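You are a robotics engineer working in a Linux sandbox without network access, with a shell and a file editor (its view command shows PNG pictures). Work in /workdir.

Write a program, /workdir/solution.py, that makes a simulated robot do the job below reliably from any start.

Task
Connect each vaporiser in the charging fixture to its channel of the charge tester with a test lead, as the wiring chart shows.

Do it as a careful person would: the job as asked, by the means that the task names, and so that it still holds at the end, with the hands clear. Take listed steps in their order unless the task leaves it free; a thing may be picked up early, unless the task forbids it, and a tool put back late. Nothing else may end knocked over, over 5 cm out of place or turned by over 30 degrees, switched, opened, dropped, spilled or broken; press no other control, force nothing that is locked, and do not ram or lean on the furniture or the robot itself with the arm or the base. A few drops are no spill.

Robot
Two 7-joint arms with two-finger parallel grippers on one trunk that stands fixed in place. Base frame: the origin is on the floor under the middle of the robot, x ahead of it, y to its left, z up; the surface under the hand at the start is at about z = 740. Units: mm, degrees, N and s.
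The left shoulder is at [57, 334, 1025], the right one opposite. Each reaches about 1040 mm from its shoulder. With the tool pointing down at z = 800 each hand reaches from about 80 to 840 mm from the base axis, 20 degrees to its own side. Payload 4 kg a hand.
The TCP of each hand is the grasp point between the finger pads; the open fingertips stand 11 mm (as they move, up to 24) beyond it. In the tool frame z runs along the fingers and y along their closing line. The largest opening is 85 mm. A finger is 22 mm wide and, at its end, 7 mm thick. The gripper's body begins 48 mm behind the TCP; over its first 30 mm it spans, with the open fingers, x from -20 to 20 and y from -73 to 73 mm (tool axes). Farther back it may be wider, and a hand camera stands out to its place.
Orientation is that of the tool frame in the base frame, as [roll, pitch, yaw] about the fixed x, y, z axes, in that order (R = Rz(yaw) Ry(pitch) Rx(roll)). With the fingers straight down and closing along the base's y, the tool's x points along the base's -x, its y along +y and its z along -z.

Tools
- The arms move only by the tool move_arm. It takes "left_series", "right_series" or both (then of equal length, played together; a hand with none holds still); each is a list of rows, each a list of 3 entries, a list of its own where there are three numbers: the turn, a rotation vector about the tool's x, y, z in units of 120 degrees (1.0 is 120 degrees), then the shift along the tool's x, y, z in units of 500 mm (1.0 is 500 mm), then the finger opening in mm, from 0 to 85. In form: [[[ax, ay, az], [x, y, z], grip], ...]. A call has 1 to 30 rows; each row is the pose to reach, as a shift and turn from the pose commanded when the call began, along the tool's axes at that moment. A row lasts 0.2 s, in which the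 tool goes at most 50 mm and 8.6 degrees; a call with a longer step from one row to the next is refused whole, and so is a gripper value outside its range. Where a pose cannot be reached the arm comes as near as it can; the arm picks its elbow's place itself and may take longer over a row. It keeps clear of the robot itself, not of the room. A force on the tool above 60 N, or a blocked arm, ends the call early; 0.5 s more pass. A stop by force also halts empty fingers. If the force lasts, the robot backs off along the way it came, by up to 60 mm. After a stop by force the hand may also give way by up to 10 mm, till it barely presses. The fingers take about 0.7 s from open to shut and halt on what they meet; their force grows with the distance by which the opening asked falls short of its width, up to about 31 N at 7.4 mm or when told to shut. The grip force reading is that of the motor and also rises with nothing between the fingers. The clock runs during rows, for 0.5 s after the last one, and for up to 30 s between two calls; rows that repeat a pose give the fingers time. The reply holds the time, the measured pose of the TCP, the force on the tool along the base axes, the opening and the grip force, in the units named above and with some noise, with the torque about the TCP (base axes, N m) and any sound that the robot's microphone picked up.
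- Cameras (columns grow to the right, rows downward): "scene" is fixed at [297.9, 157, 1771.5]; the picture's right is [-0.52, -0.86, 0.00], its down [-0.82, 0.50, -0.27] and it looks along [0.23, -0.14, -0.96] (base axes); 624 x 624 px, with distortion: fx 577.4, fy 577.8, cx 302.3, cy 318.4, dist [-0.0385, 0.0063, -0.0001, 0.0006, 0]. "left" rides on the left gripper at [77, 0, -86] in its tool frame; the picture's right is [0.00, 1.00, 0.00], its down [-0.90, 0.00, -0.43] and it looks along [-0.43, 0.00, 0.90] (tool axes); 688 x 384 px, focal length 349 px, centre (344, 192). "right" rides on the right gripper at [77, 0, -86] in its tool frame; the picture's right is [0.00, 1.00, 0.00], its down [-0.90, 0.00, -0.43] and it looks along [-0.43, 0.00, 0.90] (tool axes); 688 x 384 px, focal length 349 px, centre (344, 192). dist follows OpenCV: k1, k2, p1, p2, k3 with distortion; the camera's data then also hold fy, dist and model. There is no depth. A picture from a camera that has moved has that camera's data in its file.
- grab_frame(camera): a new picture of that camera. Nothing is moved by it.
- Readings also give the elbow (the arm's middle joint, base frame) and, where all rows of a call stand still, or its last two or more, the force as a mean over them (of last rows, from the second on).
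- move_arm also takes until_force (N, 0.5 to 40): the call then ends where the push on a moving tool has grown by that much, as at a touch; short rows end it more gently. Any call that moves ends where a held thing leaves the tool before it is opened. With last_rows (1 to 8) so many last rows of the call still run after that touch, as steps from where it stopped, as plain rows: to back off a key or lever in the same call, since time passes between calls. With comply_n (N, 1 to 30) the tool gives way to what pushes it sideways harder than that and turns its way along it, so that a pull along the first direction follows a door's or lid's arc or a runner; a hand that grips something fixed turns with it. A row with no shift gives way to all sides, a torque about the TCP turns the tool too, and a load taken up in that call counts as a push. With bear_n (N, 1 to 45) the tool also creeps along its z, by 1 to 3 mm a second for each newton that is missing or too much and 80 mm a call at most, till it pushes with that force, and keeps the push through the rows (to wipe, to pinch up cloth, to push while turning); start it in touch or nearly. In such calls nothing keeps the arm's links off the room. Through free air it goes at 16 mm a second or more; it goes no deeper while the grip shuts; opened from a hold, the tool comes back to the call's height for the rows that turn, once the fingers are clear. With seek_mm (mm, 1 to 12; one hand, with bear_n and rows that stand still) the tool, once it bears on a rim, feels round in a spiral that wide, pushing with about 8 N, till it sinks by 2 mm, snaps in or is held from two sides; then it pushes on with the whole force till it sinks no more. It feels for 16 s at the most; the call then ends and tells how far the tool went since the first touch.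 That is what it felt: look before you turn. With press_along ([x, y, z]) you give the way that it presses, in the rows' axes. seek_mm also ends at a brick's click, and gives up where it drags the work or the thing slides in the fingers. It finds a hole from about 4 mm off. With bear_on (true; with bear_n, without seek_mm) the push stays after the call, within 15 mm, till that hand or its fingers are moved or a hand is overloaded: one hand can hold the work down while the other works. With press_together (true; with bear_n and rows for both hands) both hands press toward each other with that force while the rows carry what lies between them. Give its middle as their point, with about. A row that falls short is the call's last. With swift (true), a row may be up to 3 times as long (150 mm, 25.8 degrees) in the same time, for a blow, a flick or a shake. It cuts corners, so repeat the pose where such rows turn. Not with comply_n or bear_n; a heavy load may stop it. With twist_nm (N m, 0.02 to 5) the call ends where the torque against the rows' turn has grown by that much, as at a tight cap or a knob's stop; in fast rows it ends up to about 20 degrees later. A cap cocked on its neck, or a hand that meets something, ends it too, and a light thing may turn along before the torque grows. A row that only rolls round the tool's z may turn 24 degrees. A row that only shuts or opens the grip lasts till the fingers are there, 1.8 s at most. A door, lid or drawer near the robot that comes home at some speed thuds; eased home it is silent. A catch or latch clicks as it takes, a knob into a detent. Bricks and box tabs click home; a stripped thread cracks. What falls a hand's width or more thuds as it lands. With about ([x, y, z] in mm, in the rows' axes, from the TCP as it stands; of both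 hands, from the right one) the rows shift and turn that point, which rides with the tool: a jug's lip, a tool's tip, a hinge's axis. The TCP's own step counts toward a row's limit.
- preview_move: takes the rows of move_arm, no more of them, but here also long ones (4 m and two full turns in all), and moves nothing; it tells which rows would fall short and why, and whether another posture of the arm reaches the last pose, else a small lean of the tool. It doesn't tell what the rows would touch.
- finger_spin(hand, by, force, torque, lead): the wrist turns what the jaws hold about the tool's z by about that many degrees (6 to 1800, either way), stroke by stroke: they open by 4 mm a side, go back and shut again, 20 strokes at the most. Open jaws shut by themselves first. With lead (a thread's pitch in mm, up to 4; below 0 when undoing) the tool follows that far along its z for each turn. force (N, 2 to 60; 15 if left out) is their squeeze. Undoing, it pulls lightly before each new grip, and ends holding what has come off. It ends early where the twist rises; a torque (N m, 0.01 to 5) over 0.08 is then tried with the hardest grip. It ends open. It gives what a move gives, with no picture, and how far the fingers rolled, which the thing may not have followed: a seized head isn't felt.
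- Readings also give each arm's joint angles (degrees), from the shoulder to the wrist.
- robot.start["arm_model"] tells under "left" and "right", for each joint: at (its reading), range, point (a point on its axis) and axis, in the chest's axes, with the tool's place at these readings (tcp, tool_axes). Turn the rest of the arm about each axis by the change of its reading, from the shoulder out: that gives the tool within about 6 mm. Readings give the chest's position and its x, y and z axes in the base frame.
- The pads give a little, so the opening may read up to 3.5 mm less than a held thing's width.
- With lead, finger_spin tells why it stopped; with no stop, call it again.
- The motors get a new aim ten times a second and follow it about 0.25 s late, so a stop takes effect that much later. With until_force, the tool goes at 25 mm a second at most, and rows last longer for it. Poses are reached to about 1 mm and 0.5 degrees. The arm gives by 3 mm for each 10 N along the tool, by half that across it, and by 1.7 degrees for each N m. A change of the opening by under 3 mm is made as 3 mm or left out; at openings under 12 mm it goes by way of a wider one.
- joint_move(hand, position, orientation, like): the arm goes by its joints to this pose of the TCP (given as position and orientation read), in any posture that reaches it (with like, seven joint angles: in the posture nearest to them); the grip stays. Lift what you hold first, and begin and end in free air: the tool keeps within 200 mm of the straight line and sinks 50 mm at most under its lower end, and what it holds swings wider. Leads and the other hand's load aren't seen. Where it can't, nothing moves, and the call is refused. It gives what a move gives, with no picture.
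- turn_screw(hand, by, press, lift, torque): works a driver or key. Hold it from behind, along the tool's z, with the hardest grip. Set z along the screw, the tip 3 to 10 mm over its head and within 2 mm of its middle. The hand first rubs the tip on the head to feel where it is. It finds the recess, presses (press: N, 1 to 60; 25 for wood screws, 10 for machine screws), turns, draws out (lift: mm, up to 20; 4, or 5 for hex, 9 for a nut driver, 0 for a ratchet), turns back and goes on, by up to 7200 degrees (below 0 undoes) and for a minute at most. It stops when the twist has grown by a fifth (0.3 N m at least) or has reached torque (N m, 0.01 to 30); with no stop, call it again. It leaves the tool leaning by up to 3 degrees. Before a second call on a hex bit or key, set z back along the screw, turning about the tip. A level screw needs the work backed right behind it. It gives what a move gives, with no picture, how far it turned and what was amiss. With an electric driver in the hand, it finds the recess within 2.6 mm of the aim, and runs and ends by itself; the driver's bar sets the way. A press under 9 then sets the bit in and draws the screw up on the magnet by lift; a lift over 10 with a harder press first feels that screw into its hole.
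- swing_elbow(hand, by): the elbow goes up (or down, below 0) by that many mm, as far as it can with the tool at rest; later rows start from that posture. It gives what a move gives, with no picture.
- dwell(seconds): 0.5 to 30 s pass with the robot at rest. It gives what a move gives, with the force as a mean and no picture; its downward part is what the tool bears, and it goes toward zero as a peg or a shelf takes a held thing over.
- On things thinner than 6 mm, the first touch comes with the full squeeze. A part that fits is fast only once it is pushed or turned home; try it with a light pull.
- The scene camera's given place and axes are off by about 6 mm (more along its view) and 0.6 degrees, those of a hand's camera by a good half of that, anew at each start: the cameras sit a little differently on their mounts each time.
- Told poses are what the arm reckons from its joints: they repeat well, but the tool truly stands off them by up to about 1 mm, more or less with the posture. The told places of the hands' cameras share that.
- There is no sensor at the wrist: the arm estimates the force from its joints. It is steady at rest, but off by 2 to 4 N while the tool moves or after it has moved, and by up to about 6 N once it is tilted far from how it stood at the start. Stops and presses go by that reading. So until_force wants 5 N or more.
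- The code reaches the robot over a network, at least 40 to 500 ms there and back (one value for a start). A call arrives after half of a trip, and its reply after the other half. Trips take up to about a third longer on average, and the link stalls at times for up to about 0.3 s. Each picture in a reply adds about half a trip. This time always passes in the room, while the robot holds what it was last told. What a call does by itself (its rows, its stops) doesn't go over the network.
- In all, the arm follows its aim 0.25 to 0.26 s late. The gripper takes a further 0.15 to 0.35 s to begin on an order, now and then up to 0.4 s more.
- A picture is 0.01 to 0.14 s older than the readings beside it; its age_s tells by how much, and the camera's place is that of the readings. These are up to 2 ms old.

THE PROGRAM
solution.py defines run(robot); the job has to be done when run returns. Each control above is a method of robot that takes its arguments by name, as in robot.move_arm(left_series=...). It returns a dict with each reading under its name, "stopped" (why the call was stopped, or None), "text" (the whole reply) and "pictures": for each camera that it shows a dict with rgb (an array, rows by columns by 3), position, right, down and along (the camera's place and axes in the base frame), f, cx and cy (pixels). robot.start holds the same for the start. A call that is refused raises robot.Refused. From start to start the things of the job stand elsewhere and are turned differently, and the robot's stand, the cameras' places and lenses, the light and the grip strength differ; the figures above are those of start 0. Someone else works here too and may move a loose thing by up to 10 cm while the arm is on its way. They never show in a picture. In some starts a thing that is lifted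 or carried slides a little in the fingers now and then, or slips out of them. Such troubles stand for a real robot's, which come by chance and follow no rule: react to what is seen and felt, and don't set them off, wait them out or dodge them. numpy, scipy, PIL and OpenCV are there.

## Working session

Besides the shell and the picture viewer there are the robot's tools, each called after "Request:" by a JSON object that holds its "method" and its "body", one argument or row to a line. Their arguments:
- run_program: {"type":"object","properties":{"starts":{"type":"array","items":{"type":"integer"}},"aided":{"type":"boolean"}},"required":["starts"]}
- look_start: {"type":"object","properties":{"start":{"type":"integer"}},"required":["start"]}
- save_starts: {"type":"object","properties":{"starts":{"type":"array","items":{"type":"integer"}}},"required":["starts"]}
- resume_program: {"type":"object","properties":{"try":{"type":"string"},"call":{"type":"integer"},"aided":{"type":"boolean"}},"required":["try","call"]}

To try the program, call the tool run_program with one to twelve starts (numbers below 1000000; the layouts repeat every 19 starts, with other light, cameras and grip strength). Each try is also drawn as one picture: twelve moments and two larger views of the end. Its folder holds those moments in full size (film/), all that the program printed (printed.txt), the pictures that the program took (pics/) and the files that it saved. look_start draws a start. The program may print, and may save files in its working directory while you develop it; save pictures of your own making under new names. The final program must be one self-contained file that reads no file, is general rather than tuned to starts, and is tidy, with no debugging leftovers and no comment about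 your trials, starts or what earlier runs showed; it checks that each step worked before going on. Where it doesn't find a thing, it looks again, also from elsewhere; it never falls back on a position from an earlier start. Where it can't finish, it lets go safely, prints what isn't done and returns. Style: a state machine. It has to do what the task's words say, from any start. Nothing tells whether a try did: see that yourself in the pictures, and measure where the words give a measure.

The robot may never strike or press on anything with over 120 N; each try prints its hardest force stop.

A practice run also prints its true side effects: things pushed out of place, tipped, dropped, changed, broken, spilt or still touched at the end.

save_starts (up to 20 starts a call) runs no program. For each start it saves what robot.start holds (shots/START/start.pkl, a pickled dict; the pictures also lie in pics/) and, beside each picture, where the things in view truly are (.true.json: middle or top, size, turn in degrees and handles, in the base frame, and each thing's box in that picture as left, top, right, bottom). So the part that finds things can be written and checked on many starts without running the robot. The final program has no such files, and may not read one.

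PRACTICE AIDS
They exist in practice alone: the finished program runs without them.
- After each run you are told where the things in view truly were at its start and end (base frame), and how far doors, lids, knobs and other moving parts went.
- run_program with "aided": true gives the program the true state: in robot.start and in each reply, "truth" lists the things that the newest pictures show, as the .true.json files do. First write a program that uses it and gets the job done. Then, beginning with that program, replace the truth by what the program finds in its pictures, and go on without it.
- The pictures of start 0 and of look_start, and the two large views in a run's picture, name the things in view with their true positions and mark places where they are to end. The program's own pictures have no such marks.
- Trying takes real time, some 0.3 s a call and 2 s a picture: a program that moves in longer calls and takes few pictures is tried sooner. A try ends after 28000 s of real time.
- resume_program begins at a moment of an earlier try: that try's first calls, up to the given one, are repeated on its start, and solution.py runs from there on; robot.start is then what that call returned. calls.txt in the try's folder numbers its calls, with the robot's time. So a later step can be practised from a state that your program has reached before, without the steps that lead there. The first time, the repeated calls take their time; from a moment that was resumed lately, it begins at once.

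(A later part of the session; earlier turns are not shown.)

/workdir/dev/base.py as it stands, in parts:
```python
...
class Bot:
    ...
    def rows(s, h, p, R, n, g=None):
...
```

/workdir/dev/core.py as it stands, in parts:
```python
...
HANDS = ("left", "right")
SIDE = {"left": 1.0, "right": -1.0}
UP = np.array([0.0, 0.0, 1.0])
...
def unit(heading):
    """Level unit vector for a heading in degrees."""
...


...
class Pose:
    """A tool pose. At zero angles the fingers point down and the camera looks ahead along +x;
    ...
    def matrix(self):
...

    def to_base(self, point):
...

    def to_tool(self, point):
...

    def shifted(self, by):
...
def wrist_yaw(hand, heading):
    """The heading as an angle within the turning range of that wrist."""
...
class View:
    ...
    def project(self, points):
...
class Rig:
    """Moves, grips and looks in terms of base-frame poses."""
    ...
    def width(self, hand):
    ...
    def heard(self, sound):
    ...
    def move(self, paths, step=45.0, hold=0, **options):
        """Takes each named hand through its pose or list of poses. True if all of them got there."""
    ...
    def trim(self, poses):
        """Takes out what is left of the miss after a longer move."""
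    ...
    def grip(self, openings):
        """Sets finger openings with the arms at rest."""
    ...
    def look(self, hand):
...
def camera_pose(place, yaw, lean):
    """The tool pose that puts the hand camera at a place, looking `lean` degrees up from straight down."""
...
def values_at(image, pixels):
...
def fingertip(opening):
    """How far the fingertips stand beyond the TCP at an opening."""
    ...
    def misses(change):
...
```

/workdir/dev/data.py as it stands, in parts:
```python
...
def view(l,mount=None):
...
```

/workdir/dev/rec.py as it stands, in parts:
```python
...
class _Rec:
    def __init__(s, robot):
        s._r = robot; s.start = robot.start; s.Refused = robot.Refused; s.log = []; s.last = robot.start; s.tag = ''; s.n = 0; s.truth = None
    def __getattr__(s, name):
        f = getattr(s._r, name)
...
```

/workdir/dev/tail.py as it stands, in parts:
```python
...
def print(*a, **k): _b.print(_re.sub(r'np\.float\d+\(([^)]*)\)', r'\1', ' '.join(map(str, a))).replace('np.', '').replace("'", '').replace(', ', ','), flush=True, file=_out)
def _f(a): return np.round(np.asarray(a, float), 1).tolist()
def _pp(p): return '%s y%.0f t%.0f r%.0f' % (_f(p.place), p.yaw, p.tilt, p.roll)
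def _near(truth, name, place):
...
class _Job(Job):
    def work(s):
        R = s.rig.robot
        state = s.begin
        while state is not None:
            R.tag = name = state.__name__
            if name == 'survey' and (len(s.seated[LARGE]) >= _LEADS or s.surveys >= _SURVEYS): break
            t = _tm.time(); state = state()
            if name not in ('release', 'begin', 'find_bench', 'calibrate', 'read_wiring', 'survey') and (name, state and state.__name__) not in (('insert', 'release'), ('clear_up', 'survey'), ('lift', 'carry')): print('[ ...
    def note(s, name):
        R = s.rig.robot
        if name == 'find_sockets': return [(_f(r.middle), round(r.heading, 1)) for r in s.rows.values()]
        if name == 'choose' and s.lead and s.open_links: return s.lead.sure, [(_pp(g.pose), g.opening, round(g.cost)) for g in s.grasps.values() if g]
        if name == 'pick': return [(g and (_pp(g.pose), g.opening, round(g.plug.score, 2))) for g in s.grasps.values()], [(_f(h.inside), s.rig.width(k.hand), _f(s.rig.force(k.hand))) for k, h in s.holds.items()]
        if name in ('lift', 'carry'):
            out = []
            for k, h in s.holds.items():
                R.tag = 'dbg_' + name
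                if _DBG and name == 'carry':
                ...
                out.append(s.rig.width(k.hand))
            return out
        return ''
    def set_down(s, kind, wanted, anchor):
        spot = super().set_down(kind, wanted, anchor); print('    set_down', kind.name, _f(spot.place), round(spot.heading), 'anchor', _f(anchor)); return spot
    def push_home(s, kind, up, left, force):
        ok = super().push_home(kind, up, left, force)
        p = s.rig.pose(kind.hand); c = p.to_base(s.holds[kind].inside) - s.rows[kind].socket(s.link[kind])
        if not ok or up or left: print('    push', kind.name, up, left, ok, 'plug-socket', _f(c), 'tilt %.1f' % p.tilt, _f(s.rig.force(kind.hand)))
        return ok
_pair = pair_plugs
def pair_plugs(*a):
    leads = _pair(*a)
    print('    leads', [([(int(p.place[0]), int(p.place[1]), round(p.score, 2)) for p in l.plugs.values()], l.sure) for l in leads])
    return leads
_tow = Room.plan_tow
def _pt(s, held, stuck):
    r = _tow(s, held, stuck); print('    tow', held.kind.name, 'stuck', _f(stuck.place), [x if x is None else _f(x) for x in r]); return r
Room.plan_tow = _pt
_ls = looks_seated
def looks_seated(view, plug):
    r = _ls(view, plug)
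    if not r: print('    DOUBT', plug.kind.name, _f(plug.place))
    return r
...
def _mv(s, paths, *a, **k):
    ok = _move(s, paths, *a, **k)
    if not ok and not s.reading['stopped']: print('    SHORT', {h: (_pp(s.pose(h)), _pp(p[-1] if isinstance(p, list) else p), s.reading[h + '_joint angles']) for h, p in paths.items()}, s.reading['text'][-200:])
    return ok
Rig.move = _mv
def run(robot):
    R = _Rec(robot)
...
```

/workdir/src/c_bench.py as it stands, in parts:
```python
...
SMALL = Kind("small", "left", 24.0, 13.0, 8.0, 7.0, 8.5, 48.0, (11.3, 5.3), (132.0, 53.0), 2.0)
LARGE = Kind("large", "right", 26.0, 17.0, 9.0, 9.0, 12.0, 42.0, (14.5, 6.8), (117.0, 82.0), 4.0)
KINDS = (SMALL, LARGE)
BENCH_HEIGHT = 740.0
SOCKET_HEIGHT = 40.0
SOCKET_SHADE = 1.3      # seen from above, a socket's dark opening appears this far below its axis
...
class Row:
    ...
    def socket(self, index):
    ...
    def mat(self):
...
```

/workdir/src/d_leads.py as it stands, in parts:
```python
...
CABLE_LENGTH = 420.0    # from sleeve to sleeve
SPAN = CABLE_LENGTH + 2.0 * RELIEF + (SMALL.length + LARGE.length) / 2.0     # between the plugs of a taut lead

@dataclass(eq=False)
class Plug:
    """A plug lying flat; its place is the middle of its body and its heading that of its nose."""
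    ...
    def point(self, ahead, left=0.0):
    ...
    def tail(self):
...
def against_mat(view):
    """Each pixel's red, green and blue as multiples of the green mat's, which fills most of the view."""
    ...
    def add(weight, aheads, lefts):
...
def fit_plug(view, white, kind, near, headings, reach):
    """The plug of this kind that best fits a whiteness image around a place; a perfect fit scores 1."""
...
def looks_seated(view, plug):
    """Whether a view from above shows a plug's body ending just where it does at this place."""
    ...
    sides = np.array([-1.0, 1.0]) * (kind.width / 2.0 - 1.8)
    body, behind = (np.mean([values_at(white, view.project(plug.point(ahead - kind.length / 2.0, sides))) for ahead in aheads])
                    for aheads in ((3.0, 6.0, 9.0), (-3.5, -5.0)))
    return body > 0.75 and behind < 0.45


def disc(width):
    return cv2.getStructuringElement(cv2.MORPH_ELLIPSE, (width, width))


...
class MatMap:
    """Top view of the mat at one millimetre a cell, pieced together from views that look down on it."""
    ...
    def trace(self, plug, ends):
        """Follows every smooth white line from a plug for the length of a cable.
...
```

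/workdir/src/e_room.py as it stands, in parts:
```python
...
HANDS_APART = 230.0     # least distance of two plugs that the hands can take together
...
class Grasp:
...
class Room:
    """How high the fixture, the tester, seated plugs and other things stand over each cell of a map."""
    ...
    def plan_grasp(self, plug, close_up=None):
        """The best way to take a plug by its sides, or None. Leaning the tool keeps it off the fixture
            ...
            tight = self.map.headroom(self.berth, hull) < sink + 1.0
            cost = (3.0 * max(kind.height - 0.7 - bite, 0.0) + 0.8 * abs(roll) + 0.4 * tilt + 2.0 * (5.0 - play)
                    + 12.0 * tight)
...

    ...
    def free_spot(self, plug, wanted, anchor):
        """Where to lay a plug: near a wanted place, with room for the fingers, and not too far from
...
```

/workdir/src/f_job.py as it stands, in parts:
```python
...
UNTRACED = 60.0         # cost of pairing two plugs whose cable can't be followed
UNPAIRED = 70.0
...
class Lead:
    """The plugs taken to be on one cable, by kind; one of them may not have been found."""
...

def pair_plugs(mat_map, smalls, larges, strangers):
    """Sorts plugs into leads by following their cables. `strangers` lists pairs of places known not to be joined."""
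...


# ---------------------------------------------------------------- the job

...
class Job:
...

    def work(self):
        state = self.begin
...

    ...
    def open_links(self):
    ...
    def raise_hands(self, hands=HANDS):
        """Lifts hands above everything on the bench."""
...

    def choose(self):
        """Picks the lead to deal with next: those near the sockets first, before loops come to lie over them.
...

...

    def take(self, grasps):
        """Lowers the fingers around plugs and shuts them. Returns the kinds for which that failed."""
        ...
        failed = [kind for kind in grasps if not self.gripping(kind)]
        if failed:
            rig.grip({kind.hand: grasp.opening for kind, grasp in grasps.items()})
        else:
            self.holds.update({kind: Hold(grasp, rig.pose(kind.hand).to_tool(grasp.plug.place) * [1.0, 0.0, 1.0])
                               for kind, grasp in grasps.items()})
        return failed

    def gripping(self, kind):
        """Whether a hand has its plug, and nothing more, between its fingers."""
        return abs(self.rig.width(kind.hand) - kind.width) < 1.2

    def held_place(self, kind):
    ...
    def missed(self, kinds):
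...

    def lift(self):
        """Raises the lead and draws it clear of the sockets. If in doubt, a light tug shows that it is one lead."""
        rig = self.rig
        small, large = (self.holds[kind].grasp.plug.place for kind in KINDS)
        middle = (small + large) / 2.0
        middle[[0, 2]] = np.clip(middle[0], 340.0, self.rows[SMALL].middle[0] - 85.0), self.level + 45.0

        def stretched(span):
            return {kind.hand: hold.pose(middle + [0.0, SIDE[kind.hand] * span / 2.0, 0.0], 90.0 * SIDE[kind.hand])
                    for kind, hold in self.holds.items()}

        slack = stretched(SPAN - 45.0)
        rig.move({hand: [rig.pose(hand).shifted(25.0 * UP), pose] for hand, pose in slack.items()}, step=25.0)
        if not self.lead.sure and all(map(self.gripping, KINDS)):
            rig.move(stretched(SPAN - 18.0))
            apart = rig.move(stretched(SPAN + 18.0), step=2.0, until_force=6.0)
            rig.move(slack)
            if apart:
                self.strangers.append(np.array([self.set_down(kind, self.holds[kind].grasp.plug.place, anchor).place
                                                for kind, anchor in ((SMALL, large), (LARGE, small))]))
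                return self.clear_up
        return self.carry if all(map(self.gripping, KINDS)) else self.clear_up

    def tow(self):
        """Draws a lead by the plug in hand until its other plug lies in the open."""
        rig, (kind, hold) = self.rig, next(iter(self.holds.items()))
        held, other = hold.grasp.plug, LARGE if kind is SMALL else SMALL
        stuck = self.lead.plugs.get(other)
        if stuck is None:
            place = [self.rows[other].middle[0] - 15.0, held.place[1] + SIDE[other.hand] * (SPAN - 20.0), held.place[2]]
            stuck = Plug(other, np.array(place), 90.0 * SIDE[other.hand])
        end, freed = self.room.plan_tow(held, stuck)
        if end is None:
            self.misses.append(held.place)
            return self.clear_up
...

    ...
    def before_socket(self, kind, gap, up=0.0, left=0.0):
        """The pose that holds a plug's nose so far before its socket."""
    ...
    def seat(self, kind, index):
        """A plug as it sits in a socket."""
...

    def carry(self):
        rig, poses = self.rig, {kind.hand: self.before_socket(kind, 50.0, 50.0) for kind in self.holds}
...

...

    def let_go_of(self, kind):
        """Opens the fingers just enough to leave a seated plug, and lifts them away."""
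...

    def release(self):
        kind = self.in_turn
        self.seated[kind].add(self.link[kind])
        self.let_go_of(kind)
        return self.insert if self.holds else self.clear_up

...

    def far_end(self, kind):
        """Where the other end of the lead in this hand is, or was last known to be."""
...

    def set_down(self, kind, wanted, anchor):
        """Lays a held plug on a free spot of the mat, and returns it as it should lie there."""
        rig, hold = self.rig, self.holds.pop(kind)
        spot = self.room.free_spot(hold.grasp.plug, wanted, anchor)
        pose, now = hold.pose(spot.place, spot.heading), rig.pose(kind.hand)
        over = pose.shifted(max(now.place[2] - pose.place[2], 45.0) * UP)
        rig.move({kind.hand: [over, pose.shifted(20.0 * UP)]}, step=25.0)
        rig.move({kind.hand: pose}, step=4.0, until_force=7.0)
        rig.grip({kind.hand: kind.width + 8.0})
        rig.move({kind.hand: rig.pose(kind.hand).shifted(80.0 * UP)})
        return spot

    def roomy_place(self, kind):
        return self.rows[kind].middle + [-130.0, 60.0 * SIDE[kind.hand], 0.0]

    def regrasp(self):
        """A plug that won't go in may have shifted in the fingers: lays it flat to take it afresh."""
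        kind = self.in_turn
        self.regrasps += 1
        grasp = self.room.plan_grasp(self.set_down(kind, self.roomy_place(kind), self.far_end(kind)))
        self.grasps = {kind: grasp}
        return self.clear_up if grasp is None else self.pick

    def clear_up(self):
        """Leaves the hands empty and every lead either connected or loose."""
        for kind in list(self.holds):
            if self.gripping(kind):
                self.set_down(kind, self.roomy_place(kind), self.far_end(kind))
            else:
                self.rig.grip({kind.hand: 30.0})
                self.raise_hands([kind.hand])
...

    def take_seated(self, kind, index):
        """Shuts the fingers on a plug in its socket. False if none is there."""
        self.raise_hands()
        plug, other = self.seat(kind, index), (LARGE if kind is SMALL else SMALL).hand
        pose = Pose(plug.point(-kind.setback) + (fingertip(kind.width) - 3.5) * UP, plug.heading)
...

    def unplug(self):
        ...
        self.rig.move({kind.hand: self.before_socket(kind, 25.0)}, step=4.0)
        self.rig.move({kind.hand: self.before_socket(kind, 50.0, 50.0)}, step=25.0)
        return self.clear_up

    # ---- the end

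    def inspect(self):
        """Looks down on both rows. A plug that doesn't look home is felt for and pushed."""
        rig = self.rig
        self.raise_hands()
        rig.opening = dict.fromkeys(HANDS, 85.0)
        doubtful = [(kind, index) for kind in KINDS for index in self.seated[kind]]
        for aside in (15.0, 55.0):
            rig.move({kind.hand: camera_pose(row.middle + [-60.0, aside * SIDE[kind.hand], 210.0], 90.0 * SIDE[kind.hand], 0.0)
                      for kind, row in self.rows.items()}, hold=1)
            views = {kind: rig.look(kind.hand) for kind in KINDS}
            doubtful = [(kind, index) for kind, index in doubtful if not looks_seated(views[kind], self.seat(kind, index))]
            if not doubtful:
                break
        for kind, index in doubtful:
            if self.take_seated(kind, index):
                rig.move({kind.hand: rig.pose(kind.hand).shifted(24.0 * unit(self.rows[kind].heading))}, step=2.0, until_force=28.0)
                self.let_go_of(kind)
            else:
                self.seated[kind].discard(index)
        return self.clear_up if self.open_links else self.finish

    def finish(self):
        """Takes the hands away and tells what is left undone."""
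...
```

```bash
cd /workdir && cp -r src /tmp/src_v15 && python3 - <<'E'
import re
p='src/f_job.py'; s=open(p).read()
def sub(a,b,new):
    global s
    i=s.index(a); j=s.index(b,i)
    s=s[:i]+new+s[j:]
sub('def pair_plugs','# ---------------------------------------------------------------- the job','''def pair_plugs(mat_map, plugs, count, strangers):
    """Sorts plugs into so many leads by following their cables. `strangers` lists pairs of places known not to be joined."""
    smalls, larges = ([plug for plug in plugs if plug.kind is kind][:count] for kind in KINDS)
    clear = [plug for plug in smalls + larges if plug.score > 0.7]
    costs = np.full((count, count), UNPAIRED)
    for i, small in enumerate(smalls):
        for j, (large, cost) in enumerate(zip(larges, mat_map.trace(small, larges))):
            tried = any(np.abs(pair - [small.place, large.place]).max() < 15.0 for pair in strangers)
            if not tried and np.linalg.norm(small.place - large.place) < SPAN + 8.0:
                costs[i, j] = min(cost, UNTRACED)
    best = optimize.linear_sum_assignment(costs)
    leads = []
    for i, j in zip(*best):
        if costs[i, j] < UNPAIRED:
            others = costs.copy()
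            # With every plug in sight, none can be left without a mate.
            others[i, j] = 3.0 * UNPAIRED if len(clear) == 2 * count else UNPAIRED
            margin = others[optimize.linear_sum_assignment(others)].sum() - costs[best].sum()
            leads.append(Lead({SMALL: smalls[i], LARGE: larges[j]}, margin > 40.0))
    paired = [plug for lead in leads for plug in lead.plugs.values()]
    return leads + [Lead({plug.kind: plug}) for plug in clear if plug not in paired]


''')
sub('@dataclass\nclass Hold','    def work','''CARRY_HEIGHT = 105.0    # over the mat; the fingers then clear the loops of connected leads


@dataclass
class Hold:
    """A plug between the fingers: where its middle is in the tool frame, and the tool's lean that holds it level."""
    plug: Plug
    inside: np.ndarray
    tilt: float
    roll: float

    def pose(self, place, heading):
        pose = Pose(place, wrist_yaw(self.plug.kind.hand, heading), self.tilt, self.roll)
        return pose.shifted(-pose.matrix @ self.inside)


class Job:
    """The state machine. Each state is a method that returns the next one."""

    def __init__(self, robot):
        self.rig = Rig(robot)
        self.rough = None           # rough middle of the vaporiser sockets
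        self.rows = {}              # kind -> Row
        self.colours = self.figures = None
        self.links = []             # what the chart asks for: kind -> socket index
        self.seated = {kind: set() for kind in KINDS}
        self.room = self.lead = self.link = None
        self.grasps, self.holds = {}, {}
        self.ends = {}              # where the plugs of the lead in work were last let go
        self.strangers = []         # pairs of places whose plugs proved not to be on one cable
        self.misses = []            # places where a plug couldn't be taken
        self.make_way = False       # whether the lead in work is only to be laid aside
        self.surveys = self.asides = self.gaugings = 0
        self.trouble = None

''')
sub('    def choose','    def take(self','''    def under_next_loop(self, plug):
        """Whether a plug lies where the next lead to be connected will drape its loop."""
        small, large = (self.rows[kind].socket(index) for kind, index in self.open_links[0].items())
        span = np.linalg.norm(small - large)
        reach = [40.0 + 0.42 * math.sqrt(CABLE_LENGTH ** 2 - span ** 2), 30.0 + span / 2.0]
        return np.linalg.norm((plug.place - (small + large) / 2.0)[:2] / reach, 3) < 1.0

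    def best_way(self, lead):
        """The rank of a lead, lowest first and below 0 if it can't wait, and the grasps for it, or None.
        With a single grasp the lead is to be towed."""
        grasps = {kind: self.room.plan_grasp(plug) for kind, plug in lead.plugs.items()}
        costs = {kind: grasp.cost + 35.0 * sum(np.linalg.norm(grasp.plug.place - miss) < 15.0 for miss in self.misses)
                 for kind, grasp in grasps.items() if grasp is not None}
        if not costs:
            return None
        places = [plug.place for plug in lead.plugs.values()]
        gap = self.rows[SMALL].middle[0] - max(place[0] for place in places) if len(places) == 2 else 30.0
        easier, hemmed_in = min(costs, key=costs.get), gap < 50.0
        if len(costs) == 2 and places[0][1] - places[1][1] > HANDS_APART and max(costs.values()) < (45.0 if hemmed_in else 100.0):
            return gap + sum(costs.values()) - 400.0 * any(map(self.under_next_loop, lead.plugs.values())), grasps
        return gap + costs[easier] + (-150.0 if hemmed_in else 100.0), {easier: grasps[easier]}

    def choose(self):
        """Picks the lead to deal with next: those near the sockets first, before loops come to lie over them."""
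        plugs = self.room.map.plugs(self.room.floor)
        ways = [(self.best_way(lead), lead) for lead in pair_plugs(self.room.map, plugs, len(self.open_links), self.strangers)]
        ways = sorted(((*way, lead) for way, lead in ways if way is not None), key=lambda way: way[0])
        if not ways:
            self.misses.append(np.zeros(3))
            return self.survey
        _, self.grasps, self.lead = ways[0]
        self.link, self.gaugings = self.open_links[0], 0
        self.make_way = len(ways) > 1 and ways[1][0] < 0.0 and self.asides < 3
        return self.pick

    # ---- taking a lead

    def pick(self):
        """Looks at the chosen plugs again from close above, and takes them."""
        rig = self.rig
        rig.opening.update({kind.hand: 50.0 for kind in self.grasps})
        above = {kind.hand: grasp.pose.shifted(70.0 * UP) for kind, grasp in self.grasps.items()}
        if not rig.move({hand: [pose.shifted(50.0 * UP), pose] for hand, pose in above.items()}, hold=1):
            return self.missed(self.grasps)
        for kind, grasp in self.grasps.items():
            plug, place = grasp.plug, np.round(grasp.plug.place[:2])
            close_up = MatMap([rig.look(kind.hand)], place - 55.0, place + 55.0, self.level)
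            plug = fit_plug(close_up.views[0], close_up.whites[0], kind, plug.place, plug.heading + np.array([-8, 0, 8]), 4.0)
            grasp = self.room.plan_grasp(plug, close_up) if plug.score > 0.6 else None
            if grasp is None:
                return self.missed([kind])
            self.grasps[kind] = grasp
        blocked = self.take(self.grasps)
        if blocked:
            return self.missed(blocked)
        return self.lift if len(self.holds) == 2 else self.tow

''')
sub('        if failed:\n','    def gripping','''        if failed:
            rig.grip({kind.hand: grasp.opening for kind, grasp in grasps.items()})
            return failed
        for kind, grasp in grasps.items():
            inside = rig.pose(kind.hand).to_tool(grasp.plug.place) * [1.0, 0.0, 1.0]
            # A plug turns only a little with pads that lean sideways.
            self.holds[kind] = Hold(grasp.plug, inside, grasp.pose.tilt, 0.7 * grasp.pose.roll)
        return []

''')
sub('    def lift','    def tow','''    def lift(self):
        """Raises the lead, slack, so that it doesn't bring connected loops up to the fingers."""
        rig, across = self.rig, self.holds[LARGE].plug.place - self.holds[SMALL].plug.place
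        span = np.linalg.norm(across)
        inward = across / span * np.clip((span - 330.0) / 2.0, 0.0, 45.0)
        rig.move({hand: [rig.pose(hand).shifted(by) for by in (25.0 * UP, SIDE[hand] * inward + (CARRY_HEIGHT - 4.0) * UP)]
                  for hand in HANDS}, step=25.0)
        if not all(map(self.gripping, KINDS)):
            return self.clear_up
        if self.make_way:
            self.asides += 1
            return self.clear_up
        return self.carry if self.lead.sure else self.tug

    def tug(self):
        """Draws the hands gently apart, which shows whether they hold one and the same lead."""
        rig, (small, large) = self.rig, (self.holds[kind].plug.place for kind in KINDS)
        middle = (small + large) / 2.0
        middle[[0, 2]] = np.clip(middle[0], 340.0, self.rows[SMALL].middle[0] - 85.0), self.level + CARRY_HEIGHT

        def stretched(span):
            return {kind.hand: hold.pose(middle + [0.0, SIDE[kind.hand] * span / 2.0, 0.0], 90.0 * SIDE[kind.hand])
                    for kind, hold in self.holds.items()}

        rig.move(stretched(SPAN - 18.0), step=25.0)
        apart = rig.move(stretched(SPAN + 18.0), step=2.0, until_force=6.0)
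        rig.move(stretched(SPAN - 70.0))
        if not all(map(self.gripping, KINDS)):
            return self.clear_up
        if apart:
            self.strangers.append(np.array([self.set_down(SMALL, small, large), self.set_down(LARGE, large, small)]))
        return self.clear_up if apart else self.carry

''')
s=s.replace("held, other = hold.grasp.plug,","held, other = hold.plug,")
sub('    def carry','    def let_go_of','''    def waiting_pose(self, kind):
        return self.before_socket(kind, 50.0, CARRY_HEIGHT - SOCKET_HEIGHT)

    def carry(self):
        poses = {kind.hand: self.waiting_pose(kind) for kind in KINDS}
        poses["right"].place[1] = min(poses["right"].place[1], poses["left"].place[1] - 200.0)
        arrived = self.rig.move(poses, step=25.0)
        return self.insert if arrived and all(map(self.gripping, KINDS)) else self.clear_up

    @property
    def in_turn(self):
        """The kind of plug to be plugged in next."""
        return SMALL if SMALL in self.holds else LARGE

    def push_home(self, kind, up, left):
        """One straight push at a socket. True if the plug snapped in."""
        rig, hand, force = self.rig, kind.hand, 38.0 if self.gaugings > 1 else 28.0
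        start = self.before_socket(kind, 5.0, up, left)
        rig.move({hand: start})
        rig.trim({hand: start})
        rig.move({hand: start.shifted((16.0 + force / 1.8) * unit(self.rows[kind].heading))}, step=2.0, until_force=force)
        return rig.heard("snap")

    def insert(self):
        rig, kind = self.rig, self.in_turn
        rig.move({kind.hand: self.before_socket(kind, 12.0, 25.0)}, step=25.0)
        for up, left in AIMS[self.gaugings]:
            if not self.gripping(kind):
                break
            if self.push_home(kind, up, left):
                return self.release
            rig.move({kind.hand: rig.pose(kind.hand).shifted(-10.0 * unit(self.rows[kind].heading))})
        rig.move({kind.hand: [self.before_socket(kind, 12.0, 25.0), self.waiting_pose(kind)]})
        return self.gauge if self.gaugings + 1 < len(AIMS) and all(map(self.gripping, self.holds)) else self.clear_up

    def gauge(self):
        """A plug that won't go in may have shifted in the fingers: looks how it sits, against the mat."""
        rig, kind, views = self.rig, self.in_turn, []
        for gap, outward in ((105.0, 0.0), (120.0, 10.0), (100.0, 25.0)):
            rig.move({kind.hand: self.before_socket(kind, gap, CARRY_HEIGHT - SOCKET_HEIGHT, outward * SIDE[kind.hand])}, hold=1)
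            views.append(rig.look(kind.hand))
        hold = self.holds[kind]
        hold.inside, hold.tilt = fit_held_plug(views, kind, hold.inside, hold.tilt)
        self.gaugings += 1
        rig.move({kind.hand: self.waiting_pose(kind)})
        return self.insert

''')
s=s.replace('''CARRY_HEIGHT = 105.0    # over the mat; the fingers then clear the loops of connected leads
''','''CARRY_HEIGHT = 105.0    # over the mat; the fingers then clear the loops of connected leads
# Where a plug is aimed, up and to the left of its socket, in each round of pushes.
AIMS = ([(0, 0)], [(0, 0), (2, 0), (-2, 0)], [(0, 0), (0, 1.8), (0, -1.8), (3.5, 0), (-3.5, 0)])
''')
s=s.replace('''        self.seated[kind].add(self.link[kind])
''','''        self.seated[kind].add(self.link[kind])
        self.ends[kind], self.gaugings = self.seat(kind, self.link[kind]).point(-30.0), 0
''')
sub('    def far_end','    def take_seated','''    def set_down(self, kind, wanted, anchor):
        """Lays a held plug on a free spot of the mat, and returns that place."""
        rig, hold = self.rig, self.holds.pop(kind)
        spot = self.room.free_spot(hold.plug, wanted, anchor)
        pose, now = hold.pose(spot.place, spot.heading), rig.pose(kind.hand)
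        over = pose.shifted(max(now.place[2] - pose.place[2], 45.0) * UP)
        rig.move({kind.hand: [over, pose.shifted(20.0 * UP)]}, step=25.0)
        rig.move({kind.hand: pose}, step=4.0, until_force=7.0)
        rig.grip({kind.hand: kind.width + 8.0})
        rig.move({kind.hand: rig.pose(kind.hand).shifted(CARRY_HEIGHT * UP)})
        self.ends[kind] = spot.place
        return spot.place

    def clear_up(self):
        """Leaves the hands empty and every lead either connected or loose."""
        for kind in self.holds:
            self.ends[kind] = self.held_place(kind)
        for kind in [kind for kind in self.holds if not self.gripping(kind)]:
            self.rig.grip({kind.hand: 30.0})
            self.raise_hands([kind.hand])
            del self.holds[kind]
        for kind in list(self.holds):
            wanted = self.rows[kind].middle + [-130.0, 45.0 if kind is SMALL else -95.0, 0.0]
            self.set_down(kind, wanted, self.ends[OTHER[kind]])
        for self.link in self.open_links:
            if any(index in self.seated[kind] for kind, index in self.link.items()):
                return self.unplug
        return self.inspect

''')
s=s.replace("other = self.seat(kind, index), (LARGE if kind is SMALL else SMALL).hand","other = self.seat(kind, index), OTHER[kind].hand")
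s=s.replace("held, other = hold.plug, LARGE if kind is SMALL else SMALL","held, other = hold.plug, OTHER[kind]")
s=s.replace('''        self.rig.move({kind.hand: self.before_socket(kind, 50.0, 50.0)}, step=25.0)
        return self.clear_up
''','''        self.rig.move({kind.hand: self.waiting_pose(kind)}, step=25.0)
        self.ends[OTHER[kind]] = self.seat(OTHER[kind], self.link[OTHER[kind]]).point(-100.0)
        return self.clear_up
''')
sub('    def inspect','    def finish','''    def inspect(self):
        """Looks down on the plugs in their sockets. One that doesn't look home is felt for and pushed."""
        rig = self.rig
        self.raise_hands()
        rig.opening = dict.fromkeys(HANDS, 85.0)
        doubtful = [(kind, index) for kind in KINDS for index in self.seated[kind]]
        for back, aside in ((28.0, 0.0), (45.0, 15.0)):
            if doubtful:
                rig.move({kind.hand: camera_pose(row.middle + [-back, aside * SIDE[kind.hand], 240.0], 90.0 * SIDE[kind.hand], 0.0)
                          for kind, row in self.rows.items()}, hold=1)
                views = {kind: rig.look(kind.hand) for kind in KINDS}
                doubtful = [(kind, index) for kind, index in doubtful if not looks_seated(views[kind], self.seat(kind, index))]
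        for kind, index in doubtful:
            if not self.take_seated(kind, index):
                self.seated[kind].discard(index)
                return self.clear_up
            rig.move({kind.hand: rig.pose(kind.hand).shifted(24.0 * unit(self.rows[kind].heading))}, step=2.0, until_force=28.0)
            self.let_go_of(kind)
        return self.survey if self.open_links else self.finish

''')
open(p,'w').write(s)

p='src/c_bench.py'; s=open(p).read()
s=s.replace("KINDS = (SMALL, LARGE)\n","KINDS = (SMALL, LARGE)\nOTHER = {SMALL: LARGE, LARGE: SMALL}\n")
open(p,'w').write(s)

p='src/e_room.py'; s=open(p).read()
s=s.replace("+ 0.8 * abs(roll) +","+ 0.16 * roll ** 2 +")
open(p,'w').write(s)

p='src/d_leads.py'; s=open(p).read()
s=s.replace('''def disc(width)''','''def fit_held_plug(views, kind, inside, tilt):
    """How a plug sits in the fingers, from how far it reaches in views over different parts of the mat.
    Returns its middle in the tool frame and the tool's tilt that holds it level."""
    camera, steps = views[0].tool.to_tool(views[0].place), np.arange(0.0, 36.0, 0.25)
    tints = [np.log(red / green) for red, green, _ in (cv2.split(against_mat(view)) for view in views)]

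    def seen_end(way, lefts):
        points = inside + way * steps[:, None, None] * [-1.0, 0.0, 0.0] + np.multiply.outer(lefts, [0.0, 1.0, 0.0])
        tint = np.min([values_at(image, view.project(view.tool.to_base(points))) for view, image in zip(views, tints)], axis=0)
        return way * steps[np.argmax(tint.mean(axis=1) < 0.17)]

    def nose_and_ends(change):
        half, rise = kind.length / 2.0, kind.height / 2.0
        corners = np.array([[half + kind.nose, 0.0, 0.0], [half + kind.nose, 0.0, 1.8], [0.4 - half, 0.0, 0.4 - rise]])
        points = inside + [change[0], 0.0, change[1]] + corners @ Pose(inside, 0.0, tilt + change[2]).matrix
        flat = camera[0] + (points[1:, 0] - camera[0]) * (inside[2] - camera[2]) / (points[1:, 2] - camera[2])
        return points[0], inside[0] - flat

    seen = np.array([seen_end(1.0, [-1.5, 0.0, 1.5]), seen_end(-1.0, np.array([-1.0, 1.0]) * (kind.width / 2.0 - 2.0))])
    fit = optimize.least_squares(lambda change: np.r_[(nose_and_ends(change)[1] - seen) / 0.4, change / [2.0, 2.5, 15.0]], np.zeros(3))
    if fit.cost > 8.0:
        return inside, tilt
    # The hand can't lean far toward the sockets; the nose is what has to meet them.
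    level = max(tilt + fit.x[2], -6.0)
    return nose_and_ends(fit.x)[0] - (kind.length / 2.0 + kind.nose) * Pose(inside, 0.0, level).matrix[0], level


def disc(width)''')
s=s.replace('''    body, behind = (np.mean([values_at(white, view.project(plug.point(ahead - kind.length / 2.0, sides))) for ahead in aheads])
                    for aheads in ((3.0, 6.0, 9.0), (-3.5, -5.0)))
    return body > 0.75 and behind < 0.45''','''    body, behind = (np.array([values_at(white, view.project(plug.point(ahead - kind.length / 2.0, sides))) for ahead in aheads])
                    for aheads in ((3.0, 6.0, 9.0), (-2.5, -3.5)))
    return body.mean() > 0.75 and behind.mean(axis=0).min() < 0.5''')
open(p,'w').write(s)

p='dev/tail.py'; s=open(p).read()
sub("        if name == 'choose'","        return ''","""        if name == 'choose' and s.lead and s.open_links: return s.lead.sure, s.make_way, [(_pp(g.pose), g.opening, round(g.cost)) for g in s.grasps.values() if g]
        if name == 'pick': return [(g and (_pp(g.pose), g.opening, round(g.plug.score, 2))) for g in s.grasps.values()], [s.rig.width(k.hand) for k in s.grasps]
        if name == 'carry' and _DBG:
            out = []
            for k, h in s.holds.items():
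                R.tag = 'dbg_' + name
                s.rig.look(k.hand); out.append(_near(R.truth, k.name + ' plug', s.rig.pose(k.hand).to_base(h.inside)))
            return out
""")
sub("    def set_down","_pair = ","""    def set_down(s, kind, wanted, anchor):
        spot = super().set_down(kind, wanted, anchor); print('    set_down', kind.name, _f(spot), 'anchor', _f(anchor)); return spot
    def insert(s):
        if _DBG == 2 and s.gaugings == 0: return s.gauge
        return super().insert()
    def gauge(s):
        k = s.in_turn; h = s.holds[k]; was = (_f(h.inside), h.tilt); r = super().gauge(); R = s.rig.robot
        for l in R.log[-3:]: l['hold'] = was; l['mount'] = s.rig.mount[k.hand]
        if _DBG: R.tag = 'dbg_gauge'; s.rig.look(k.hand)
        print('    gauge', k.name, was, '->', _f(h.inside), round(h.tilt, 1), _DBG and _near(R.truth, k.name + ' plug', s.held_place(k))); return r
    def push_home(s, kind, up, left):
        ok = super().push_home(kind, up, left)
        p = s.rig.pose(kind.hand); c = p.to_base(s.holds[kind].inside) - s.rows[kind].socket(s.link[kind])
        if not ok or up or left: print('    push', kind.name, up, left, ok, 'plug-socket', _f(c), 'tilt %.1f' % p.tilt, _f(s.rig.force(kind.hand)))
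        return ok
    def take(s, grasps):
        r = super().take(grasps)
        if r: print('    take failed', [k.name for k in r], [(_f(s.rig.pose(k.hand).place - g.pose.place)) for k, g in grasps.items()], 'widths', s.rig.robot.widths[-3:])
        return r
""")
s=s.replace("('clear_up', 'survey'), ('lift', 'carry'))","('clear_up', 'inspect'), ('inspect', 'survey'), ('lift', 'carry'), ('gauge', 'insert'))")
s=s.replace("if not ok and not s.reading['stopped']: print('    SHORT', {h: (_pp(s.pose(h)), _pp(p[-1] if isinstance(p, list) else p), s.reading[h + '_joint angles']) for h, p in paths.items()}, s.reading['text'][-200:])","if not ok and not s.reading['stopped'] and not k.get('until_force'): print('    SHORT', {h: (_pp(s.pose(h)), _pp(p[-1] if isinstance(p, list) else p), s.reading[h + '_joint angles']) for h, p in paths.items()})")
s=s.replace("def run(robot):","""if _DBG == 2:
    _pg = Room.plan_grasp
    def _pg2(s, plug, close_up=None):
        g = _pg(s, plug, close_up)
        if g and close_up and g.cost < 1:
            t = float(np.random.default_rng(int(plug.place[0] * 7)).choice([-10, -5, 0, 8, 14, 20])); spot = plug.point(-plug.kind.setback)
            p = Pose(spot, g.pose.yaw, t); p = p.shifted(spot - p.to_base([0.0, 0.0, fingertip(g.opening)]))
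            low = p.to_base([(x, 0, fingertip(plug.kind.width)) for x in (-9.0, 9.0)])[:, 2].min()
            g = Grasp(plug, p.shifted((s.level + 0.7 - low) * UP), g.opening, 0)
        return g
    Room.plan_grasp = _pg2
def run(robot):""")
open(p,'w').write(s)
p='dev/rec.py'; s=open(p).read()
s=s.replace("s.truth = None","s.truth = None; s.widths = []").replace("                s.last = r\n","                s.last = r; s.widths.append((r['left_gripper_width'], r['right_gripper_width']))\n")
open(p,'w').write(s)
E
./build 2 9 14; grep -n "regrasp\|far_end\|roomy" src/*.py
```

```text
(no output)
```

Request:
{"method": "run_program", "body": {
  "starts": [19,28,29,32,34,35],
  "aided": true
}}

```text
start 19: the program ran to its end; ended at 645 s after 541 calls; force stops 0; side effects: none; picture: runs/016_start19/film.png
truly, at the start (base frame, mm): test lead middle [401.0, -39.0, 742.0]; small plug middle [362.0, 185.0, 744.0], turned 5.0 degrees; large plug middle [435.0, -266.0, 744.0], turned -171.0 degrees; test lead middle [374.0, -27.0, 743.0]; small plug middle [403.0, 200.0, 744.0], turned 0.0 degrees; large plug middle [357.0, -256.0, 744.0], turned 174.0 degrees; test lead middle [454.0, -14.0, 742.0]; small plug middle [437.0, 214.0, 744.0], turned 4.0 degrees; large plug middle [473.0, -244.0, 744.0], turned -176.0 degrees; test lead middle [505.0, 62.0, 742.0]; small plug middle [504.0, 291.0, 744.0], turned 0.0 degrees; large plug middle [506.0, -169.0, 744.0], turned -180.0 degrees; test lead middle [538.0, -1.0, 742.0]; small plug middle [556.0, 227.0, 744.0], turned -5.0 degrees; large plug middle [519.0, -231.0, 744.0], turned 175.0 degrees; pink vaporiser middle [592.0, -365.0, 795.0], turned -96.0 degrees
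truly, at the end (base frame, mm): test lead middle [400.0, -40.0, 742.0]; small plug middle [362.0, 185.0, 744.0], turned 5.0 degrees; large plug middle [435.0, -266.0, 744.0], turned -171.0 degrees; test lead middle [374.0, -27.0, 743.0]; small plug middle [403.0, 200.0, 744.0], turned 0.0 degrees; large plug middle [357.0, -256.0, 744.0], turned 174.0 degrees; test lead middle [505.0, -17.0, 761.0]; small plug middle [594.0, 142.0, 780.0], turned -90.0 degrees; large plug middle [594.0, -179.0, 779.0], turned -90.0 degrees; test lead middle [488.0, 5.0, 756.0]; small plug middle [594.0, 94.0, 780.0], turned -90.0 degrees; large plug middle [594.0, -95.0, 780.0], turned -90.0 degrees; test lead middle [465.0, 12.0, 744.0]; small plug middle [504.0, 215.0, 748.0], turned -55.0 degrees; large plug middle [481.0, -208.0, 748.0], turned -179.0 degrees; pink vaporiser middle [592.0, -365.0, 795.0], turned -96.0 degrees

start 28: the program ran to its end; ended at 442 s after 335 calls; force stops 0; side effects: none; picture: runs/016_start28/film.png
truly, at the start (base frame, mm): test lead middle [358.0, -81.0, 743.0]; small plug middle [318.0, 144.0, 744.0], turned 11.0 degrees; large plug middle [401.0, -307.0, 744.0], turned -170.0 degrees; test lead middle [344.0, -13.0, 742.0]; small plug middle [343.0, 214.0, 744.0], turned -1.0 degrees; large plug middle [338.0, -242.0, 744.0], turned -180.0 degrees; test lead middle [387.0, -9.0, 742.0]; small plug middle [382.0, 220.0, 744.0], turned 1.0 degrees; large plug middle [409.0, -239.0, 744.0], turned -167.0 degrees; test lead middle [450.0, -97.0, 742.0]; small plug middle [430.0, 131.0, 744.0], turned 5.0 degrees; large plug middle [470.0, -327.0, 744.0], turned -175.0 degrees; test lead middle [479.0, -11.0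, 742.0]; small plug middle [481.0, 218.0, 744.0], turned -1.0 degrees; large plug middle [475.0, -242.0, 744.0], turned 179.0 degrees; pink vaporiser middle [542.0, -415.0, 795.0], turned -96.0 degrees
truly, at the end (base frame, mm): test lead middle [440.0, 68.0, 756.0]; small plug middle [544.0, 188.0, 780.0], turned -90.0 degrees; large plug middle [544.0, -61.0, 780.0], turned -90.0 degrees; test lead middle [462.0, 69.0, 764.0]; small plug middle [544.0, 236.0, 780.0], turned -90.0 degrees; large plug middle [544.0, -103.0, 781.0], turned -90.0 degrees; test lead middle [460.0, -20.0, 758.0]; small plug middle [544.0, 140.0, 780.0], turned -90.0 degrees; large plug middle [544.0, -187.0, 780.0], turned -90.0 degrees; test lead middle [458.0, -66.0, 759.0]; small plug middle [544.0, 92.0, 780.0], turned -89.0 degrees; large plug middle [544.0, -229.0, 780.0], turned -90.0 degrees; test lead middle [447.0, -36.0, 754.0]; small plug middle [544.0, 44.0, 780.0], turned -91.0 degrees; large plug middle [544.0, -145.0, 780.0], turned -90.0 degrees; pink vaporiser middle [542.0, -415.0, 795.0], turned -96.0 degrees

start 29: the program ran to its end; ended at 642 s after 523 calls; force stops 0; side effects: none; picture: runs/016_start29/film.png
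truly, at the start (base frame, mm): test lead middle [325.0, -92.0, 743.0]; small plug middle [368.0, 130.0, 744.0], turned -8.0 degrees; large plug middle [260.0, -306.0, 744.0], turned 179.0 degrees; test lead middle [304.0, -74.0, 743.0]; small plug middle [291.0, 153.0, 744.0], turned 3.0 degrees; large plug middle [314.0, -304.0, 744.0], turned 180.0 degrees; test lead middle [341.0, 10.0, 743.0]; small plug middle [326.0, 237.0, 744.0], turned 1.0 degrees; large plug middle [332.0, -220.0, 744.0], turned 172.0 degrees; test lead middle [431.0, -65.0, 742.0]; small plug middle [461.0, 161.0, 744.0], turned -8.0 degrees; large plug middle [403.0, -294.0, 744.0], turned 176.0 degrees; test lead middle [404.0, 11.0, 743.0]; small plug middle [387.0, 239.0, 744.0], turned 4.0 degrees; large plug middle [421.0, -219.0, 744.0], turned -177.0 degrees; pink vaporiser middle [492.0, -415.0, 795.0], turned -96.0 degrees
truly, at the end (base frame, mm): test lead middle [412.0, -18.0, 759.0]; small plug middle [494.0, 140.0, 780.0], turned -90.0 degrees; large plug middle [494.0, -187.0, 780.0], turned -90.0 degrees; test lead middle [402.0, 62.0, 754.0]; small plug middle [494.0, 189.0, 780.0], turned -91.0 degrees; large plug middle [494.0, -61.0, 780.0], turned -90.0 degrees; test lead middle [412.0, 62.0, 759.0]; small plug middle [493.0, 236.0, 780.0], turned -88.0 degrees; large plug middle [494.0, -103.0, 780.0], turned -90.0 degrees; test lead middle [391.0, -54.0, 754.0]; small plug middle [493.0, 45.0, 780.0], turned -92.0 degrees; large plug middle [494.0, -145.0, 780.0], turned -90.0 degrees; test lead middle [410.0, -67.0, 756.0]; small plug middle [494.0, 92.0, 780.0], turned -90.0 degrees; large plug middle [494.0, -229.0, 780.0], turned -91.0 degrees; pink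 vaporiser middle [492.0, -415.0, 795.0], turned -96.0 degrees

start 32: the program ran to its end; ended at 830 s after 606 calls; force stops 0; side effects: none; picture: runs/016_start32/film.png
truly, at the start (base frame, mm): test lead middle [443.0, -71.0, 742.0]; small plug middle [469.0, 156.0, 744.0], turned -6.0 degrees; large plug middle [418.0, -300.0, 744.0], turned 174.0 degrees; test lead middle [395.0, 24.0, 742.0]; small plug middle [408.0, 253.0, 744.0], turned -3.0 degrees; large plug middle [381.0, -206.0, 744.0], turned 175.0 degrees; test lead middle [414.0, -129.0, 742.0]; small plug middle [449.0, 97.0, 744.0], turned -9.0 degrees; large plug middle [377.0, -357.0, 744.0], turned 171.0 degrees; test lead middle [499.0, -71.0, 742.0]; small plug middle [519.0, 156.0, 744.0], turned -5.0 degrees; large plug middle [479.0, -302.0, 744.0], turned 175.0 degrees; test lead middle [554.0, -60.0, 742.0]; small plug middle [572.0, 168.0, 744.0], turned -5.0 degrees; large plug middle [534.0, -290.0, 744.0], turned 175.0 degrees; pink vaporiser middle [592.0, -415.0, 795.0], turned -96.0 degrees
truly, at the end (base frame, mm): test lead middle [508.0, -21.0, 761.0]; small plug middle [593.0, 140.0, 780.0], turned -88.0 degrees; large plug middle [594.0, -187.0, 780.0], turned -90.0 degrees; test lead middle [510.0, 67.0, 766.0]; small plug middle [594.0, 236.0, 780.0], turned -90.0 degrees; large plug middle [594.0, -103.0, 781.0], turned -90.0 degrees; test lead middle [491.0, 62.0, 756.0]; small plug middle [594.0, 188.0, 779.0], turned -90.0 degrees; large plug middle [594.0, -61.0, 780.0], turned -90.0 degrees; test lead middle [491.0, -64.0, 755.0]; small plug middle [594.0, 44.0, 780.0], turned -91.0 degrees; large plug middle [594.0, -145.0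, 780.0], turned -90.0 degrees; test lead middle [508.0, -62.0, 758.0]; small plug middle [594.0, 92.0, 780.0], turned -89.0 degrees; large plug middle [594.0, -228.0, 780.0], turned -91.0 degrees; pink vaporiser middle [592.0, -415.0, 795.0], turned -96.0 degrees

start 34: the program ran to its end; ended at 604 s after 471 calls; force stops 0; side effects: none; picture: runs/016_start34/film.png
truly, at the start (base frame, mm): test lead middle [225.0, 51.0, 742.0]; small plug middle [232.0, 280.0, 744.0], turned -2.0 degrees; large plug middle [218.0, -180.0, 744.0], turned 178.0 degrees; test lead middle [281.0, 91.0, 742.0]; small plug middle [286.0, 320.0, 744.0], turned -1.0 degrees; large plug middle [278.0, -139.0, 744.0], turned 179.0 degrees; test lead middle [341.0, 16.0, 742.0]; small plug middle [346.0, 245.0, 744.0], turned -1.0 degrees; large plug middle [338.0, -215.0, 744.0], turned 179.0 degrees; test lead middle [369.0, 115.0, 742.0]; small plug middle [354.0, 343.0, 744.0], turned 4.0 degrees; large plug middle [385.0, -116.0, 744.0], turned -176.0 degrees; test lead middle [447.0, 22.0, 742.0]; small plug middle [466.0, 250.0, 744.0], turned -5.0 degrees; large plug middle [427.0, -208.0, 744.0], turned 175.0 degrees; pink vaporiser middle [492.0, -315.0, 795.0], turned -96.0 degrees
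truly, at the end (base frame, mm): test lead middle [412.0, 170.0, 764.0]; small plug middle [494.0, 336.0, 780.0], turned -89.0 degrees; large plug middle [494.0, -3.0, 780.0], turned -90.0 degrees; test lead middle [391.0, 165.0, 756.0]; small plug middle [494.0, 288.0, 780.0], turned -90.0 degrees; large plug middle [494.0, 39.0, 780.0], turned -90.0 degrees; test lead middle [409.0, 76.0, 761.0]; small plug middle [494.0, 240.0, 780.0], turned -89.0 degrees; large plug middle [494.0, -87.0, 780.0], turned -90.0 degrees; test lead middle [410.0, 34.0, 755.0]; small plug middle [494.0, 192.0, 780.0], turned -89.0 degrees; large plug middle [494.0, -129.0, 779.0], turned -90.0 degrees; test lead middle [388.0, 51.0, 755.0]; small plug middle [494.0, 144.0, 780.0], turned -91.0 degrees; large plug middle [494.0, -46.0, 780.0], turned -87.0 degrees; pink vaporiser middle [492.0, -315.0, 795.0], turned -96.0 degrees

start 35: the program ran to its end; ended at 975 s after 752 calls; force stops 0; side effects: none; picture: runs/016_start35/film.png
truly, at the start (base frame, mm): test lead middle [403.0, -9.0, 742.0]; small plug middle [433.0, 218.0, 744.0], turned -8.0 degrees; large plug middle [372.0, -238.0, 744.0], turned 173.0 degrees; test lead middle [393.0, 14.0, 743.0]; small plug middle [390.0, 238.0, 744.0], turned -9.0 degrees; large plug middle [393.0, -214.0, 744.0], turned 168.0 degrees; test lead middle [454.0, -77.0, 743.0]; small plug middle [514.0, 143.0, 744.0], turned -16.0 degrees; large plug middle [404.0, -303.0, 744.0], turned 166.0 degrees; test lead middle [567.0, -16.0, 742.0]; small plug middle [541.0, 212.0, 744.0], turned 6.0 degrees; large plug middle [592.0, -245.0, 744.0], turned -174.0 degrees; test lead middle [497.0, -51.0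, 742.0]; small plug middle [476.0, 177.0, 744.0], turned 4.0 degrees; large plug middle [516.0, -281.0, 744.0], turned -175.0 degrees; pink vaporiser middle [642.0, -365.0, 795.0], turned -96.0 degrees
truly, at the end (base frame, mm): test lead middle [563.0, 121.0, 765.0]; small plug middle [643.0, 286.0, 779.0], turned -89.0 degrees; large plug middle [644.0, -53.0, 780.0], turned -90.0 degrees; test lead middle [541.0, 116.0, 755.0]; small plug middle [643.0, 238.0, 779.0], turned -88.0 degrees; large plug middle [644.0, -10.0, 780.0], turned -90.0 degrees; test lead middle [560.0, 26.0, 757.0]; small plug middle [644.0, 190.0, 780.0], turned -90.0 degrees; large plug middle [644.0, -137.0, 780.0], turned -89.0 degrees; test lead middle [535.0, -3.0, 752.0]; small plug middle [644.0, 94.0, 779.0], turned -90.0 degrees; large plug middle [644.0, -95.0, 779.0], turned -89.0 degrees; test lead middle [556.0, -16.0, 759.0]; small plug middle [644.0, 142.0, 780.0], turned -90.0 degrees; large plug middle [643.0, -177.0, 781.0], turned -94.0 degrees; pink vaporiser middle [642.0, -365.0, 795.0], turned -96.0 degrees
```

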